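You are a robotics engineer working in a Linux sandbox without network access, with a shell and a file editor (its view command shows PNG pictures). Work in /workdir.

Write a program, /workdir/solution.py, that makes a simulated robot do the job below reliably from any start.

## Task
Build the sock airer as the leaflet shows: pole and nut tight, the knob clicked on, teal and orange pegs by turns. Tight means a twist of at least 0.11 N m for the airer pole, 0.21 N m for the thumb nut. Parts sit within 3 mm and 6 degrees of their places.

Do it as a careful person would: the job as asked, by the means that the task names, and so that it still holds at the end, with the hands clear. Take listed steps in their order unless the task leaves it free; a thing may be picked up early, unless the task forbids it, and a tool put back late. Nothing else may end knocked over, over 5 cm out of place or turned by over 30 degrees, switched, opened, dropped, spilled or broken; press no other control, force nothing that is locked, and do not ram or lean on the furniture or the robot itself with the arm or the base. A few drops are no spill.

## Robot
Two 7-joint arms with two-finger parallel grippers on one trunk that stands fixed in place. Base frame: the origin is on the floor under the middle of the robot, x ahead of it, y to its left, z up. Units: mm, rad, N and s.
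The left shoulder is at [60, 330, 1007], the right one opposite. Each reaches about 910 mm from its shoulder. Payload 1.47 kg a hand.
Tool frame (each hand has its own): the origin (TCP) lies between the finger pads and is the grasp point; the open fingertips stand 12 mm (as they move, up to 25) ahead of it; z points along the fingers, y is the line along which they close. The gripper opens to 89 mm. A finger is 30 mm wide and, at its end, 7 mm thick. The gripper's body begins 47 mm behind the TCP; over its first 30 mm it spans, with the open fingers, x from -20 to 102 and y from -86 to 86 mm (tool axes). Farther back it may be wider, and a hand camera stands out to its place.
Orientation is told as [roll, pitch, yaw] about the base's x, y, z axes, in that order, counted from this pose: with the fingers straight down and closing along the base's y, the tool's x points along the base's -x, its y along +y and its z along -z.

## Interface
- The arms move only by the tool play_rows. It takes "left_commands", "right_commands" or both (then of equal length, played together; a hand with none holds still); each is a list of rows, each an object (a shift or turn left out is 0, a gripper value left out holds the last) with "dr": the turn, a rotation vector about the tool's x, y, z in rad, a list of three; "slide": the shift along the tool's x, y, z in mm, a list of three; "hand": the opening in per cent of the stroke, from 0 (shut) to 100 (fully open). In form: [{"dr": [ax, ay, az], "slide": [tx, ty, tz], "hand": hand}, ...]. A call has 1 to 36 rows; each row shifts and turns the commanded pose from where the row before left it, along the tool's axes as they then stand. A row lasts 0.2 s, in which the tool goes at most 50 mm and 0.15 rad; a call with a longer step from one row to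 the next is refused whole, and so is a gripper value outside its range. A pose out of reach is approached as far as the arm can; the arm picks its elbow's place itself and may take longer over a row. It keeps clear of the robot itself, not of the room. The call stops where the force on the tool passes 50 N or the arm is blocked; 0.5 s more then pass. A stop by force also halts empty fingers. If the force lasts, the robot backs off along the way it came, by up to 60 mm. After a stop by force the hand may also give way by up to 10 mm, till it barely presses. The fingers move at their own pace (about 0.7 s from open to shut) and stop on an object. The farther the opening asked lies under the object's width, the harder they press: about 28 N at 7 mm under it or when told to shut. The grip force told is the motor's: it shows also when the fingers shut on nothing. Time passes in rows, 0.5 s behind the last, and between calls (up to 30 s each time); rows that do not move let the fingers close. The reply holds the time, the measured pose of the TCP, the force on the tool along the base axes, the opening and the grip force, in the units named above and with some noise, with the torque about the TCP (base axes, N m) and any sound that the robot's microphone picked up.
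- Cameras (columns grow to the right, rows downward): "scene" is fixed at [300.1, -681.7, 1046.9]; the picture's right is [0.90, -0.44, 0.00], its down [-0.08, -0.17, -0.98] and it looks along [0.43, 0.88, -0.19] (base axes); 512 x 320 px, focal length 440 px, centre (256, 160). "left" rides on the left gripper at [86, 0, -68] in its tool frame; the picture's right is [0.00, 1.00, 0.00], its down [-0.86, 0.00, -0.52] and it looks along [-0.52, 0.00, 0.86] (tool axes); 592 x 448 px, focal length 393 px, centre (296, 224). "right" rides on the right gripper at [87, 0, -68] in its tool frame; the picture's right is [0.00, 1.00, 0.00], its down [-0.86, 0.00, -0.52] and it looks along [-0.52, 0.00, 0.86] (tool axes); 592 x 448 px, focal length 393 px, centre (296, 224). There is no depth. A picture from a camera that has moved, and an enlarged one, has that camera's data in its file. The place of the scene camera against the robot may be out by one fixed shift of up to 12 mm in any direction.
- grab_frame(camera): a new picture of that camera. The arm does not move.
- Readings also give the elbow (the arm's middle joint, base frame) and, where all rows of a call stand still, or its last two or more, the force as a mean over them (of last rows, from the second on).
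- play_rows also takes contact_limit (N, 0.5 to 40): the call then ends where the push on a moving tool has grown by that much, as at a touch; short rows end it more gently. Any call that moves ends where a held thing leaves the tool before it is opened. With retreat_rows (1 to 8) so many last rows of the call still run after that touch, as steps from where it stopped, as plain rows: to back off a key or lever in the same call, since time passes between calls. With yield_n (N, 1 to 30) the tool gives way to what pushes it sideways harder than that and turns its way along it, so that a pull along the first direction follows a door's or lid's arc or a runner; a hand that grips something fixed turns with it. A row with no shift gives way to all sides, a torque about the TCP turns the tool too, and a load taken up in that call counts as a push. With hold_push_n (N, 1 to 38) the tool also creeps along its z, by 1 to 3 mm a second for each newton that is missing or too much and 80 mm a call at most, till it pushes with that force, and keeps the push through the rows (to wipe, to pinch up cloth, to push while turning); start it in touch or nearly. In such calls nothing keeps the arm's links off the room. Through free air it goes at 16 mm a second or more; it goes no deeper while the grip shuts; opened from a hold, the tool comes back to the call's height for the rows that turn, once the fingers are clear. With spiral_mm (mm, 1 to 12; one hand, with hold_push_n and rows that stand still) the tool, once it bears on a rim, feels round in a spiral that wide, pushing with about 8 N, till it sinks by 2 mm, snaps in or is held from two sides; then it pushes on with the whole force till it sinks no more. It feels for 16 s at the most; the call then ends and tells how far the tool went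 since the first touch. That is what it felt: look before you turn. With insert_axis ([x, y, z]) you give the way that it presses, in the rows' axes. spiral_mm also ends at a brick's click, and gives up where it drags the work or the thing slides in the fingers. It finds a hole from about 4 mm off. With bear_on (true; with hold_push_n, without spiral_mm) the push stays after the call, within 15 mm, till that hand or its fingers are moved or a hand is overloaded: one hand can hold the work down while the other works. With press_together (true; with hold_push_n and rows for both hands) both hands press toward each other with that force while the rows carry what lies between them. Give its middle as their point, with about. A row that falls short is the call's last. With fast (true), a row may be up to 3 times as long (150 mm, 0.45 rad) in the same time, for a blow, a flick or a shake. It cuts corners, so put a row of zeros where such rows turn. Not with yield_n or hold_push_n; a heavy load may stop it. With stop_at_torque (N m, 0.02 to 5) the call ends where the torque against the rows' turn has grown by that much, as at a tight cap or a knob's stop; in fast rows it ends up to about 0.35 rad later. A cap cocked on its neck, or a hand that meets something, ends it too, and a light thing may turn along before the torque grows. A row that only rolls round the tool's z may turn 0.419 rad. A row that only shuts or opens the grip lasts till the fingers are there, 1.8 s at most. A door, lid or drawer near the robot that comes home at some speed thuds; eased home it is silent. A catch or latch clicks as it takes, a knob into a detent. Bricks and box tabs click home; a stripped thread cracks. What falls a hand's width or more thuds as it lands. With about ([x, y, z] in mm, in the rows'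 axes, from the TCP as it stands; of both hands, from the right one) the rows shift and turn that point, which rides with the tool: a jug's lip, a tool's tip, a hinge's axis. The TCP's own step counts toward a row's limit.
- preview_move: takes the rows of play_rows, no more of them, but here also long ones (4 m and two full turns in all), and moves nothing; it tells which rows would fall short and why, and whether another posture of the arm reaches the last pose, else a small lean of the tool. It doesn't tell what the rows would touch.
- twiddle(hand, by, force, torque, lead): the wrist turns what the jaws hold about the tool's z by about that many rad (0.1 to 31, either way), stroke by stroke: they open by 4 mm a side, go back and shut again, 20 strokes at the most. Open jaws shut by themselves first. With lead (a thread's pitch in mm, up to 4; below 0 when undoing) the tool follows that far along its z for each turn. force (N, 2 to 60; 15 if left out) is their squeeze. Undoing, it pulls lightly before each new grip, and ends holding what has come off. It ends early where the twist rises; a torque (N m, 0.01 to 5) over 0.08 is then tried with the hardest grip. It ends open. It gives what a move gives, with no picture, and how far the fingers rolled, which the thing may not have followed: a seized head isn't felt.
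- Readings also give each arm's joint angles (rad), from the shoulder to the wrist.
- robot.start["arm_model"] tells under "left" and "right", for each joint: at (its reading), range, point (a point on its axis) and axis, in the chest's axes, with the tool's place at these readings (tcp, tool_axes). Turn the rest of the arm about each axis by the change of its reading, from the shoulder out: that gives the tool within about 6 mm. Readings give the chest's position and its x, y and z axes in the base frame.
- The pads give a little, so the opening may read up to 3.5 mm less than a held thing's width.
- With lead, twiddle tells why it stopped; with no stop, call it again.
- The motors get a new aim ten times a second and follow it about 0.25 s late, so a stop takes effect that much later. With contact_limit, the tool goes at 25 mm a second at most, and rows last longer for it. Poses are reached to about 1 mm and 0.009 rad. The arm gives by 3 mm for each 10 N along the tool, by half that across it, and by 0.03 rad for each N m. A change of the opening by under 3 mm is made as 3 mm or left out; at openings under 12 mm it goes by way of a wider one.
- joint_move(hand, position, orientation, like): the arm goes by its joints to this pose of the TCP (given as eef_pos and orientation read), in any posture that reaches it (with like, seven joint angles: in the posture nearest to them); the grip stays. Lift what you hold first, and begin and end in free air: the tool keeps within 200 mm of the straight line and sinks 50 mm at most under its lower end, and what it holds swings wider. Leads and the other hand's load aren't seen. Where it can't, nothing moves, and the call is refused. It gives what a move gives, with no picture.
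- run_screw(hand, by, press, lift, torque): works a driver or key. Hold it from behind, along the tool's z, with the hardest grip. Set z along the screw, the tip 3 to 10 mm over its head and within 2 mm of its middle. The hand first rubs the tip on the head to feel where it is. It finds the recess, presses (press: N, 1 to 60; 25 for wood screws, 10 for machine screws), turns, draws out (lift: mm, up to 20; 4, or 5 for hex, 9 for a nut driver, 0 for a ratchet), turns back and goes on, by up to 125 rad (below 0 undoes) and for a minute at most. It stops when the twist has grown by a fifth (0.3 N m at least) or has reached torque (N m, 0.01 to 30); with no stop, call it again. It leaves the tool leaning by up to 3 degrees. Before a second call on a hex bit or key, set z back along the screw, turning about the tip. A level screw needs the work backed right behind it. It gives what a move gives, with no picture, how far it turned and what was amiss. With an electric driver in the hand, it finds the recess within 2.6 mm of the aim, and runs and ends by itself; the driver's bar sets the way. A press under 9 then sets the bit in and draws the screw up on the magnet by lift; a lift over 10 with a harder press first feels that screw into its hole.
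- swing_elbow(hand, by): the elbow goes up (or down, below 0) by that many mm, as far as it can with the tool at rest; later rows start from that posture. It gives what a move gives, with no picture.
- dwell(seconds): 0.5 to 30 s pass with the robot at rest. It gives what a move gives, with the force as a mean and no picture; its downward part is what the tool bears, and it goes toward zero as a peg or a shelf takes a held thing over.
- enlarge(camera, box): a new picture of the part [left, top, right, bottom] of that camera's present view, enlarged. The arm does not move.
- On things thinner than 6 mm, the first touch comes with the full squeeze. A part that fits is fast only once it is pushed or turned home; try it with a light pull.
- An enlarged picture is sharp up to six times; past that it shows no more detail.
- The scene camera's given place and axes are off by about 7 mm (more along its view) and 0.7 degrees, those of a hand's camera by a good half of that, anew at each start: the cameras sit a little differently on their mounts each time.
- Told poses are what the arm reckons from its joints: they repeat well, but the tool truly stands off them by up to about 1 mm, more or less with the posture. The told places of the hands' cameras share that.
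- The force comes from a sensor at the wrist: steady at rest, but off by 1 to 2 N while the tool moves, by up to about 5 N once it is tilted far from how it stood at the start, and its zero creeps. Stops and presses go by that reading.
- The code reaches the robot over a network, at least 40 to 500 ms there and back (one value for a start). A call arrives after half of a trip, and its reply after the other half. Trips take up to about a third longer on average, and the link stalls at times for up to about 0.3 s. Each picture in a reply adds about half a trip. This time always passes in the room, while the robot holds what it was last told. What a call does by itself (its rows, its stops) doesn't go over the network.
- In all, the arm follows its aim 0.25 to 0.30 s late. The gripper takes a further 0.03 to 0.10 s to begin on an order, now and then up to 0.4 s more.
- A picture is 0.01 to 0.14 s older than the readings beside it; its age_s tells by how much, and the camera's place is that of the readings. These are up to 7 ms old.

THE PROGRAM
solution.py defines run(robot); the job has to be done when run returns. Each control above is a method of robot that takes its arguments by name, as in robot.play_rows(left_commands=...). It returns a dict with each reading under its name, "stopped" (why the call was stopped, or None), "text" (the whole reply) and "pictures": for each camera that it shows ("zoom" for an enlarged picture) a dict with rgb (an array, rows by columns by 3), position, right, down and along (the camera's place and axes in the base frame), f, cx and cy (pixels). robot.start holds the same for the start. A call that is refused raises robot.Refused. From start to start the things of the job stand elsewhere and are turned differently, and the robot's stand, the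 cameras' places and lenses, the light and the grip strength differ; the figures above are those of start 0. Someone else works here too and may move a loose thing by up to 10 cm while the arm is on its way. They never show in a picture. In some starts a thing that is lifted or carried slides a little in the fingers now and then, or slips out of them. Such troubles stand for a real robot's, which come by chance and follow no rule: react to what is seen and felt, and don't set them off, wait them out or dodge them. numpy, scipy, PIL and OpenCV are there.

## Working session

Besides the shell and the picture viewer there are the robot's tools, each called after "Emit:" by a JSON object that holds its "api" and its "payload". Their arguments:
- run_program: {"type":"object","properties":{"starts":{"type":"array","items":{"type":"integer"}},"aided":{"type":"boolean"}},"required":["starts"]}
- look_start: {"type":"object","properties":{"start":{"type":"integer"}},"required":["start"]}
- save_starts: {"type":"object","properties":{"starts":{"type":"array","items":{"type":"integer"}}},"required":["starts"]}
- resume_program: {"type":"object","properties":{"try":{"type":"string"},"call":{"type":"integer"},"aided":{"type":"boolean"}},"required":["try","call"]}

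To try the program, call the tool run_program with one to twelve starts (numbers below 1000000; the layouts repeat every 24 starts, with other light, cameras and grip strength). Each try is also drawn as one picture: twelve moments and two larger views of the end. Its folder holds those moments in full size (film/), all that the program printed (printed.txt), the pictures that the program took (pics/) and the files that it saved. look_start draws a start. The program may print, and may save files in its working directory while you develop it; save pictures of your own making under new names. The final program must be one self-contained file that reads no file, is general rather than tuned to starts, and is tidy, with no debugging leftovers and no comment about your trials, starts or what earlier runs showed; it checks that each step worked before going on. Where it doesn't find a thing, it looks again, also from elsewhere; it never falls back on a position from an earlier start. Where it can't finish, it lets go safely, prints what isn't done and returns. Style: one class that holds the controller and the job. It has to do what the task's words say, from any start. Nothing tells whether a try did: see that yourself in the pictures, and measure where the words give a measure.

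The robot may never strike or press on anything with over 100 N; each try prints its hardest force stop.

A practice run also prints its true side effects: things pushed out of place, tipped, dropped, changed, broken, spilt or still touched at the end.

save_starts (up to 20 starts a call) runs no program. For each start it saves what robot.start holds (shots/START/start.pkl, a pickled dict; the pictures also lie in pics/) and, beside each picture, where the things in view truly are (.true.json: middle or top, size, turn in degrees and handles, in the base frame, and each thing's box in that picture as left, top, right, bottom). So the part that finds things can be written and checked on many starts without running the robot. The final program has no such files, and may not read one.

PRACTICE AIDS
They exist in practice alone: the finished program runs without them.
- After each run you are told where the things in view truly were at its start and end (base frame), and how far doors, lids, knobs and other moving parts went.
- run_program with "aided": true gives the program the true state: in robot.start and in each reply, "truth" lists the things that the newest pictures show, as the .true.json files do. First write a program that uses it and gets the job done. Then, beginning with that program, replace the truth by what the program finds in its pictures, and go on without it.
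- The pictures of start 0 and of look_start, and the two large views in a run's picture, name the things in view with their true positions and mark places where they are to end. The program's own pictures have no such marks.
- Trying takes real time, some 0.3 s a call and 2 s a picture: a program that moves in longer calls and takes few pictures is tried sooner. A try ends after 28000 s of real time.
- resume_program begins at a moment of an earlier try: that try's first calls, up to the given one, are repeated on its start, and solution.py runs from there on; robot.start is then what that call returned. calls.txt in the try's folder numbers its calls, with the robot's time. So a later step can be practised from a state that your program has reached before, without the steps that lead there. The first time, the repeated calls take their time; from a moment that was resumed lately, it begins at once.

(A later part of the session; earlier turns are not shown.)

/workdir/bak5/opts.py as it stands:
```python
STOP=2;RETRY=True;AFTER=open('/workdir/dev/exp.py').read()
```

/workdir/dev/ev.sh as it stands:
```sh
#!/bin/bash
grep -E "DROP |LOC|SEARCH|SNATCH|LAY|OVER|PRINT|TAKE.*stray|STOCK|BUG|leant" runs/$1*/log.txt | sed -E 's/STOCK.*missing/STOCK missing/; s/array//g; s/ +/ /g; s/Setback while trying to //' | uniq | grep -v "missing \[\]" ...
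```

Emit:
{"api": "run_program", "payload": {"starts": [107,102,217,226,250,242,218,249]}}

```text
start 107: the program ran to its end; ended at 1267 s after 476 calls; force stops 0; side effects: none; picture: runs/042_start107/film.png
truly, at the start (base frame, mm): airer foot middle [753.0, 167.0, 756.0], turned -56.0 degrees; bearing bush middle [819.0, -58.0, 753.0], turned -100.0 degrees; airer hub middle [631.0, -17.0, 752.0], turned -63.0 degrees; airer arm middle [532.0, 341.0, 762.0], turned -83.0 degrees; dolly peg middle [688.0, -101.0, 781.0], turned -119.0 degrees; airer arm middle [574.0, 346.0, 762.0], turned -83.0 degrees; dolly peg middle [669.0, -136.0, 781.0], turned -119.0 degrees; airer arm middle [616.0, 352.0, 762.0], turned -83.0 degrees; dolly peg middle [650.0, -171.0, 781.0], turned -119.0 degrees; airer arm middle [657.0, 357.0, 762.0], turned -83.0 degrees; dolly peg middle [723.0, -120.0, 781.0], turned -119.0 degrees; airer arm middle [699.0, 362.0, 762.0], turned -83.0 degrees; dolly peg middle [704.0, -155.0, 781.0], turned -119.0 degrees; airer arm middle [741.0, 368.0, 762.0], turned -83.0 degrees; dolly peg middle [685.0, -190.0, 781.0], turned -119.0 degrees; clamp disc middle [831.0, 6.0, 753.0], turned -100.0 degrees
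truly, at the end (base frame, mm): airer foot middle [602.0, 150.0, 756.0], turned -62.0 degrees; airer hub middle [602.0, 149.0, 885.0], turned -58.0 degrees; airer arm middle [640.0, 89.0, 894.0], turned -58.0 degrees; dolly peg middle [717.0, 154.0, 889.0], turned -116.0 degrees; airer arm middle [569.0, 87.0, 894.0], turned -118.0 degrees; dolly peg middle [664.0, 52.0, 889.0], turned -141.0 degrees; airer arm middle [635.0, 211.0, 894.0], turned 62.0 degrees; dolly peg middle [549.0, 48.0, 889.0], turned -130.0 degrees; airer arm middle [565.0, 208.0, 894.0], turned 122.0 degrees; dolly peg middle [655.0, 251.0, 889.0], turned -118.0 degrees; airer arm middle [532.0, 146.0, 894.0], turned -177.0 degrees; dolly peg middle [541.0, 246.0, 889.0], turned -83.0 degrees; airer arm middle [673.0, 152.0, 894.0], turned 3.0 degrees; dolly peg middle [488.0, 144.0, 889.0], turned -57.0 degrees; clamp disc middle [602.0, 149.0, 914.0], turned -82.0 degrees; airer pole middle [602.0, 150.0, 851.0], turned -74.0 degrees
real 1250 cpu 44

start 102: the program ran to its end; ended at 1277 s after 445 calls; force stops 0; side effects: none; picture: runs/042_start102/film.png
truly, at the start (base frame, mm): airer foot middle [731.0, 236.0, 756.0], turned -85.0 degrees; bearing bush middle [854.0, -93.0, 753.0], turned -80.0 degrees; airer hub middle [659.0, -7.0, 752.0], turned -122.0 degrees; airer arm middle [585.0, 486.0, 762.0], turned -78.0 degrees; dolly peg middle [666.0, -128.0, 781.0], turned -87.0 degrees; airer arm middle [626.0, 494.0, 762.0], turned -78.0 degrees; dolly peg middle [667.0, -168.0, 781.0], turned -87.0 degrees; airer arm middle [668.0, 503.0, 762.0], turned -78.0 degrees; dolly peg middle [669.0, -208.0, 781.0], turned -87.0 degrees; airer arm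 middle [709.0, 511.0, 762.0], turned -78.0 degrees; dolly peg middle [706.0, -126.0, 781.0], turned -87.0 degrees; airer arm middle [750.0, 519.0, 762.0], turned -78.0 degrees; dolly peg middle [707.0, -166.0, 781.0], turned -87.0 degrees; airer arm middle [791.0, 528.0, 762.0], turned -78.0 degrees; dolly peg middle [709.0, -206.0, 781.0], turned -87.0 degrees; clamp disc middle [843.0, -29.0, 753.0], turned -80.0 degrees
truly, at the end (base frame, mm): airer foot middle [591.0, 220.0, 756.0], turned -86.0 degrees; bearing bush middle [590.0, 219.0, 868.0], turned -60.0 degrees; airer hub middle [591.0, 220.0, 885.0], turned -102.0 degrees; airer arm middle [577.0, 150.0, 892.0], turned -102.0 degrees; dolly peg middle [666.0, -128.0, 781.0], turned -87.0 degrees; airer arm middle [606.0, 289.0, 893.0], turned 78.0 degrees; dolly peg middle [667.0, -168.0, 781.0], turned -87.0 degrees; airer arm middle [524.0, 197.0, 892.0], turned -162.0 degrees; dolly peg middle [669.0, -208.0, 781.0], turned -87.0 degrees; airer arm middle [659.0, 242.0, 892.0], turned 18.0 degrees; dolly peg middle [706.0, -126.0, 781.0], turned -87.0 degrees; airer arm middle [644.0, 173.0, 892.0], turned -42.0 degrees; dolly peg middle [707.0, -166.0, 781.0], turned -87.0 degrees; airer arm middle [924.0, 606.0, 755.0], turned -62.0 degrees; dolly peg middle [709.0, -206.0, 781.0], turned -87.0 degrees; clamp disc middle [843.0, -29.0, 753.0], turned -80.0 degrees
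Setback while trying to place the foot: the fingers missed the foot.
Setback while trying to fit the arms: the arm slipped out of the fingers.
Setback while trying to fit the arms: no loose arm is to be seen.
Setback while trying to fit the arms: no loose arm is to be seen.
Setback while trying to fit the arms: no loose arm is to be seen.
Setback while trying to fit the arms: no loose arm is to be seen.
Setback while trying to fit the arms: no loose arm is to be seen.
FAILED fit the arms
real 1004 cpu 199

start 217: the program ran to its end; ended at 2837 s after 865 calls; force stops 0; side effects: none; picture: runs/042_start217/film.png
truly, at the start (base frame, mm): airer foot middle [713.0, 174.0, 756.0], turned -121.0 degrees; bearing bush middle [803.0, -143.0, 753.0], turned -73.0 degrees; airer hub middle [650.0, -17.0, 752.0], turned -90.0 degrees; airer arm middle [543.0, 414.0, 762.0], turned -99.0 degrees; dolly peg middle [651.0, -112.0, 781.0], turned -92.0 degrees; airer arm middle [585.0, 407.0, 762.0], turned -99.0 degrees; dolly peg middle [650.0, -152.0, 781.0], turned -92.0 degrees; airer arm middle [626.0, 401.0, 762.0], turned -99.0 degrees; dolly peg middle [649.0, -192.0, 781.0], turned -92.0 degrees; airer arm middle [668.0, 394.0, 762.0], turned -99.0 degrees; dolly peg middle [691.0, -114.0, 781.0], turned -92.0 degrees; airer arm middle [709.0, 388.0, 762.0], turned -99.0 degrees; dolly peg middle [690.0, -154.0, 781.0], turned -92.0 degrees; airer arm middle [751.0, 381.0, 762.0], turned -99.0 degrees; dolly peg middle [689.0, -194.0, 781.0], turned -92.0 degrees; clamp disc middle [784.0, -81.0, 753.0], turned -73.0 degrees
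truly, at the end (base frame, mm): airer foot middle [612.0, 201.0, 756.0], turned -120.0 degrees; bearing bush middle [803.0, -144.0, 753.0], turned -73.0 degrees; airer hub middle [650.0, -17.0, 752.0], turned -90.0 degrees; airer arm middle [543.0, 414.0, 762.0], turned -99.0 degrees; dolly peg middle [651.0, -112.0, 781.0], turned -92.0 degrees; airer arm middle [585.0, 407.0, 762.0], turned -99.0 degrees; dolly peg middle [650.0, -152.0, 781.0], turned -92.0 degrees; airer arm middle [626.0, 401.0, 762.0], turned -99.0 degrees; dolly peg middle [649.0, -192.0, 781.0], turned -92.0 degrees; airer arm middle [668.0, 394.0, 762.0], turned -99.0 degrees; dolly peg middle [691.0, -114.0, 781.0], turned -92.0 degrees; airer arm middle [709.0, 388.0, 762.0], turned -99.0 degrees; dolly peg middle [690.0, -154.0, 781.0], turned -92.0 degrees; airer arm middle [751.0, 381.0, 762.0], turned -99.0 degrees; dolly peg middle [689.0, -194.0, 781.0], turned -92.0 degrees; clamp disc middle [784.0, -81.0, 753.0], turned -73.0 degrees
Setback while trying to screw on the pole: the pole slipped out of the fingers.
Setback while trying to screw on the pole: no loose pole is to be seen.
Setback while trying to screw on the pole: no loose pole is to be seen.
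Setback while trying to screw on the pole: no loose pole is to be seen.
Setback while trying to screw on the pole: no loose pole is to be seen.
Setback while trying to screw on the pole: no loose pole is to be seen.
FAILED screw on the pole
real 1766 cpu 366

start 226: the program ran to its end; ended at 1806 s after 577 calls; force stops 0; side effects: none; picture: runs/042_start226/film.png
truly, at the start (base frame, mm): airer foot middle [711.0, 163.0, 756.0], turned -63.0 degrees; bearing bush middle [796.0, -61.0, 753.0], turned -81.0 degrees; airer hub middle [678.0, -20.0, 752.0], turned -84.0 degrees; airer arm middle [583.0, 402.0, 762.0], turned -58.0 degrees; dolly peg middle [654.0, -116.0, 781.0], turned -90.0 degrees; airer arm middle [619.0, 424.0, 762.0], turned -58.0 degrees; dolly peg middle [653.0, -156.0, 781.0], turned -90.0 degrees; airer arm middle [654.0, 446.0, 762.0], turned -58.0 degrees; dolly peg middle [653.0, -196.0, 781.0], turned -90.0 degrees; airer arm middle [690.0, 468.0, 762.0], turned -58.0 degrees; dolly peg middle [694.0, -116.0, 781.0], turned -90.0 degrees; airer arm middle [726.0, 490.0, 762.0], turned -58.0 degrees; dolly peg middle [693.0, -156.0, 781.0], turned -90.0 degrees; airer arm middle [762.0, 512.0, 762.0], turned -58.0 degrees; dolly peg middle [693.0, -196.0, 781.0], turned -90.0 degrees; clamp disc middle [786.0, 4.0, 753.0], turned -81.0 degrees
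truly, at the end (base frame, mm): airer foot middle [611.0, 210.0, 756.0], turned -60.0 degrees; airer hub middle [611.0, 209.0, 885.0], turned -103.0 degrees; airer arm middle [594.0, 140.0, 895.0], turned -103.0 degrees; dolly peg middle [720.0, 243.0, 890.0], turned -61.0 degrees; airer arm middle [627.0, 278.0, 895.0], turned 76.0 degrees; dolly peg middle [501.0, 177.0, 889.0], turned -44.0 degrees; airer arm middle [662.0, 161.0, 894.0], turned -43.0 degrees; dolly peg middle [585.0, 97.0, 890.0], turned -63.0 degrees; airer arm middle [560.0, 258.0, 894.0], turned 136.0 degrees; dolly peg middle [694.0, 131.0, 889.0], turned -98.0 degrees; airer arm middle [543.0, 190.0, 894.0], turned -164.0 degrees; dolly peg middle [528.0, 289.0, 890.0], turned -43.0 degrees; airer arm middle [678.0, 230.0, 895.0], turned 17.0 degrees; dolly peg middle [638.0, 322.0, 890.0], turned -33.0 degrees; clamp disc middle [611.0, 210.0, 914.0], turned -89.0 degrees; airer pole middle [611.0, 210.0, 851.0], turned -53.0 degrees
Setback while trying to find the parts: the left camera's views of the hub don't agree.
Setback while trying to find the parts: the left camera's views of the hub don't agree.
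real 1545 cpu 105

start 250: the program ran to its end; ended at 2331 s after 894 calls; force stops 0; side effects: none; picture: runs/042_start250/film.png
truly, at the start (base frame, mm): airer foot middle [711.0, 163.0, 756.0], turned -63.0 degrees; bearing bush middle [796.0, -61.0, 753.0], turned -81.0 degrees; airer hub middle [678.0, -20.0, 752.0], turned -84.0 degrees; airer arm middle [583.0, 402.0, 762.0], turned -58.0 degrees; dolly peg middle [654.0, -116.0, 781.0], turned -90.0 degrees; airer arm middle [619.0, 424.0, 762.0], turned -58.0 degrees; dolly peg middle [653.0, -156.0, 781.0], turned -90.0 degrees; airer arm middle [654.0, 446.0, 762.0], turned -58.0 degrees; dolly peg middle [653.0, -196.0, 781.0], turned -90.0 degrees; airer arm middle [690.0, 468.0, 762.0], turned -58.0 degrees; dolly peg middle [694.0, -116.0, 781.0], turned -90.0 degrees; airer arm middle [726.0, 490.0, 762.0], turned -58.0 degrees; dolly peg middle [693.0, -156.0, 781.0], turned -90.0 degrees; airer arm middle [762.0, 512.0, 762.0], turned -58.0 degrees; dolly peg middle [693.0, -196.0, 781.0], turned -90.0 degrees; clamp disc middle [786.0, 4.0, 753.0], turned -81.0 degrees
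truly, at the end (base frame, mm): airer foot middle [590.0, 220.0, 756.0], turned -60.0 degrees; bearing bush middle [589.0, 220.0, 868.0], turned -101.0 degrees; airer hub middle [589.0, 219.0, 885.0], turned -101.0 degrees; airer arm middle [576.0, 150.0, 895.0], turned -101.0 degrees; dolly peg middle [568.0, 106.0, 890.0], turned -78.0 degrees; airer arm middle [603.0, 288.0, 895.0], turned 79.0 degrees; dolly peg middle [481.0, 183.0, 889.0], turned -44.0 degrees; airer arm middle [642.0, 173.0, 894.0], turned -41.0 degrees; dolly peg middle [698.0, 257.0, 890.0], turned -47.0 degrees; airer arm middle [537.0, 266.0, 895.0], turned 138.0 degrees; dolly peg middle [611.0, 333.0, 890.0], turned -72.0 degrees; airer arm middle [522.0, 197.0, 894.0], turned -161.0 degrees; dolly peg middle [504.0, 296.0, 890.0], turned -42.0 degrees; airer arm middle [655.0, 242.0, 895.0], turned 19.0 degrees; dolly peg middle [676.0, 144.0, 889.0], turned -65.0 degrees; clamp disc middle [589.0, 220.0, 914.0], turned -86.0 degrees
Setback while trying to fit the pegs: no loose orange peg is to be seen.
Setback while trying to fit the pegs: no loose orange peg is to be seen.
Setback while trying to fit the pegs: no loose orange peg is to be seen.
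real 1932 cpu 182

start 242: the program ran to its end; ended at 1671 s after 623 calls; force stops 0; side effects: none; picture: runs/042_start242/film.png
truly, at the start (base frame, mm): airer foot middle [762.0, 229.0, 756.0], turned -56.0 degrees; bearing bush middle [825.0, -53.0, 753.0], turned -75.0 degrees; airer hub middle [618.0, 45.0, 752.0], turned -58.0 degrees; airer arm middle [547.0, 449.0, 762.0], turned -90.0 degrees; dolly peg middle [678.0, -131.0, 781.0], turned -80.0 degrees; airer arm middle [588.0, 449.0, 762.0], turned -90.0 degrees; dolly peg middle [685.0, -170.0, 781.0], turned -80.0 degrees; airer arm middle [630.0, 449.0, 762.0], turned -90.0 degrees; dolly peg middle [692.0, -210.0, 781.0], turned -80.0 degrees; airer arm middle [672.0, 448.0, 762.0], turned -90.0 degrees; dolly peg middle [717.0, -124.0, 781.0], turned -80.0 degrees; airer arm middle [714.0, 448.0, 762.0], turned -90.0 degrees; dolly peg middle [724.0, -163.0, 781.0], turned -80.0 degrees; airer arm middle [756.0, 448.0, 762.0], turned -90.0 degrees; dolly peg middle [731.0, -202.0, 781.0], turned -80.0 degrees; clamp disc middle [809.0, 10.0, 753.0], turned -75.0 degrees
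truly, at the end (base frame, mm): airer foot middle [612.0, 190.0, 756.0], turned -61.0 degrees; airer hub middle [613.0, 190.0, 885.0], turned -43.0 degrees; airer arm middle [562.0, 238.0, 894.0], turned 137.0 degrees; dolly peg middle [586.0, 78.0, 889.0], turned -119.0 degrees; airer arm middle [629.0, 258.0, 895.0], turned 76.0 degrees; dolly peg middle [639.0, 301.0, 890.0], turned -60.0 degrees; airer arm middle [596.0, 121.0, 894.0], turned -103.0 degrees; dolly peg middle [529.0, 269.0, 889.0], turned -43.0 degrees; airer arm middle [664.0, 142.0, 894.0], turned -43.0 degrees; dolly peg middle [503.0, 157.0, 889.0], turned -14.0 degrees; airer arm middle [545.0, 170.0, 894.0], turned -163.0 degrees; dolly peg middle [722.0, 224.0, 891.0], turned -61.0 degrees; airer arm middle [680.0, 211.0, 895.0], turned 17.0 degrees; dolly peg middle [696.0, 111.0, 889.0], turned -65.0 degrees; clamp disc middle [611.0, 190.0, 914.0], turned -84.0 degrees; airer pole middle [612.0, 190.0, 851.0], turned -47.0 degrees
Setback while trying to screw on the nut: the nut slipped out of the fingers.
real 1486 cpu 116

start 218: the program ran to its end; ended at 1601 s after 562 calls; force stops 0; side effects: none; picture: runs/042_start218/film.png
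truly, at the start (base frame, mm): airer foot middle [762.0, 229.0, 756.0], turned -56.0 degrees; bearing bush middle [825.0, -53.0, 753.0], turned -75.0 degrees; airer hub middle [618.0, 45.0, 752.0], turned -58.0 degrees; airer arm middle [547.0, 449.0, 762.0], turned -90.0 degrees; dolly peg middle [678.0, -131.0, 781.0], turned -80.0 degrees; airer arm middle [588.0, 449.0, 762.0], turned -90.0 degrees; dolly peg middle [685.0, -170.0, 781.0], turned -80.0 degrees; airer arm middle [630.0, 449.0, 762.0], turned -90.0 degrees; dolly peg middle [692.0, -210.0, 781.0], turned -80.0 degrees; airer arm middle [672.0, 448.0, 762.0], turned -90.0 degrees; dolly peg middle [717.0, -124.0, 781.0], turned -80.0 degrees; airer arm middle [714.0, 448.0, 762.0], turned -90.0 degrees; dolly peg middle [724.0, -163.0, 781.0], turned -80.0 degrees; airer arm middle [756.0, 448.0, 762.0], turned -90.0 degrees; dolly peg middle [731.0, -202.0, 781.0], turned -80.0 degrees; clamp disc middle [809.0, 10.0, 753.0], turned -75.0 degrees
truly, at the end (base frame, mm): airer foot middle [613.0, 190.0, 756.0], turned -61.0 degrees; airer hub middle [613.0, 190.0, 885.0], turned -47.0 degrees; airer arm middle [661.0, 138.0, 894.0], turned -47.0 degrees; dolly peg middle [726.0, 216.0, 889.0], turned -78.0 degrees; airer arm middle [634.0, 257.0, 894.0], turned 73.0 degrees; dolly peg middle [691.0, 106.0, 889.0], turned -76.0 degrees; airer arm middle [593.0, 122.0, 894.0], turned -107.0 degrees; dolly peg middle [579.0, 80.0, 889.0], turned 1.0 degrees; airer arm middle [566.0, 241.0, 894.0], turned 133.0 degrees; dolly peg middle [648.0, 299.0, 890.0], turned -81.0 degrees; airer arm middle [682.0, 205.0, 894.0], turned 13.0 degrees; dolly peg middle [536.0, 274.0, 888.0], turned -33.0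 degrees; airer arm middle [545.0, 175.0, 894.0], turned -167.0 degrees; dolly peg middle [502.0, 165.0, 889.0], turned -51.0 degrees; clamp disc middle [613.0, 190.0, 914.0], turned -86.0 degrees; airer pole middle [613.0, 190.0, 851.0], turned -45.0 degrees
Setback while trying to fit the arms: the arm slipped out of the fingers.
real 1432 cpu 71

start 249: the program ran to its end; ended at 1416 s after 472 calls; force stops 0; side effects: none; picture: runs/042_start249/film.png
truly, at the start (base frame, mm): airer foot middle [715.0, 235.0, 756.0], turned -76.0 degrees; bearing bush middle [828.0, 18.0, 753.0], turned -81.0 degrees; airer hub middle [594.0, 46.0, 752.0], turned -95.0 degrees; airer arm middle [575.0, 432.0, 762.0], turned -91.0 degrees; dolly peg middle [634.0, -130.0, 781.0], turned -61.0 degrees; airer arm middle [617.0, 432.0, 762.0], turned -91.0 degrees; dolly peg middle [653.0, -165.0, 781.0], turned -61.0 degrees; airer arm middle [659.0, 431.0, 762.0], turned -91.0 degrees; dolly peg middle [673.0, -200.0, 781.0], turned -61.0 degrees; airer arm middle [701.0, 431.0, 762.0], turned -91.0 degrees; dolly peg middle [669.0, -110.0, 781.0], turned -61.0 degrees; airer arm middle [743.0, 430.0, 762.0], turned -91.0 degrees; dolly peg middle [689.0, -146.0, 781.0], turned -61.0 degrees; airer arm middle [785.0, 429.0, 762.0], turned -91.0 degrees; dolly peg middle [708.0, -181.0, 781.0], turned -61.0 degrees; clamp disc middle [818.0, 82.0, 753.0], turned -81.0 degrees
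truly, at the end (base frame, mm): airer foot middle [580.0, 260.0, 756.0], turned -76.0 degrees; airer hub middle [580.0, 260.0, 885.0], turned -97.0 degrees; airer arm middle [571.0, 190.0, 894.0], turned -97.0 degrees; dolly peg middle [567.0, 146.0, 889.0], turned -26.0 degrees; airer arm middle [589.0, 330.0, 895.0], turned 82.0 degrees; dolly peg middle [672.0, 191.0, 889.0], turned -35.0 degrees; airer arm middle [515.0, 233.0, 894.0], turned -157.0 degrees; dolly peg middle [489.0, 330.0, 889.0], turned -12.0 degrees; airer arm middle [645.0, 287.0, 894.0], turned 23.0 degrees; dolly peg middle [474.0, 215.0, 889.0], turned -3.0 degrees; airer arm middle [637.0, 218.0, 894.0], turned -37.0 degrees; dolly peg middle [686.0, 305.0, 889.0], turned -1.0 degrees; airer arm middle [524.0, 303.0, 894.0], turned 142.0 degrees; dolly peg middle [595.0, 374.0, 890.0], turned -61.0 degrees; clamp disc middle [580.0, 260.0, 914.0], turned -86.0 degrees; airer pole middle [580.0, 260.0, 851.0], turned -52.0 degrees
real 1276 cpu 42
```

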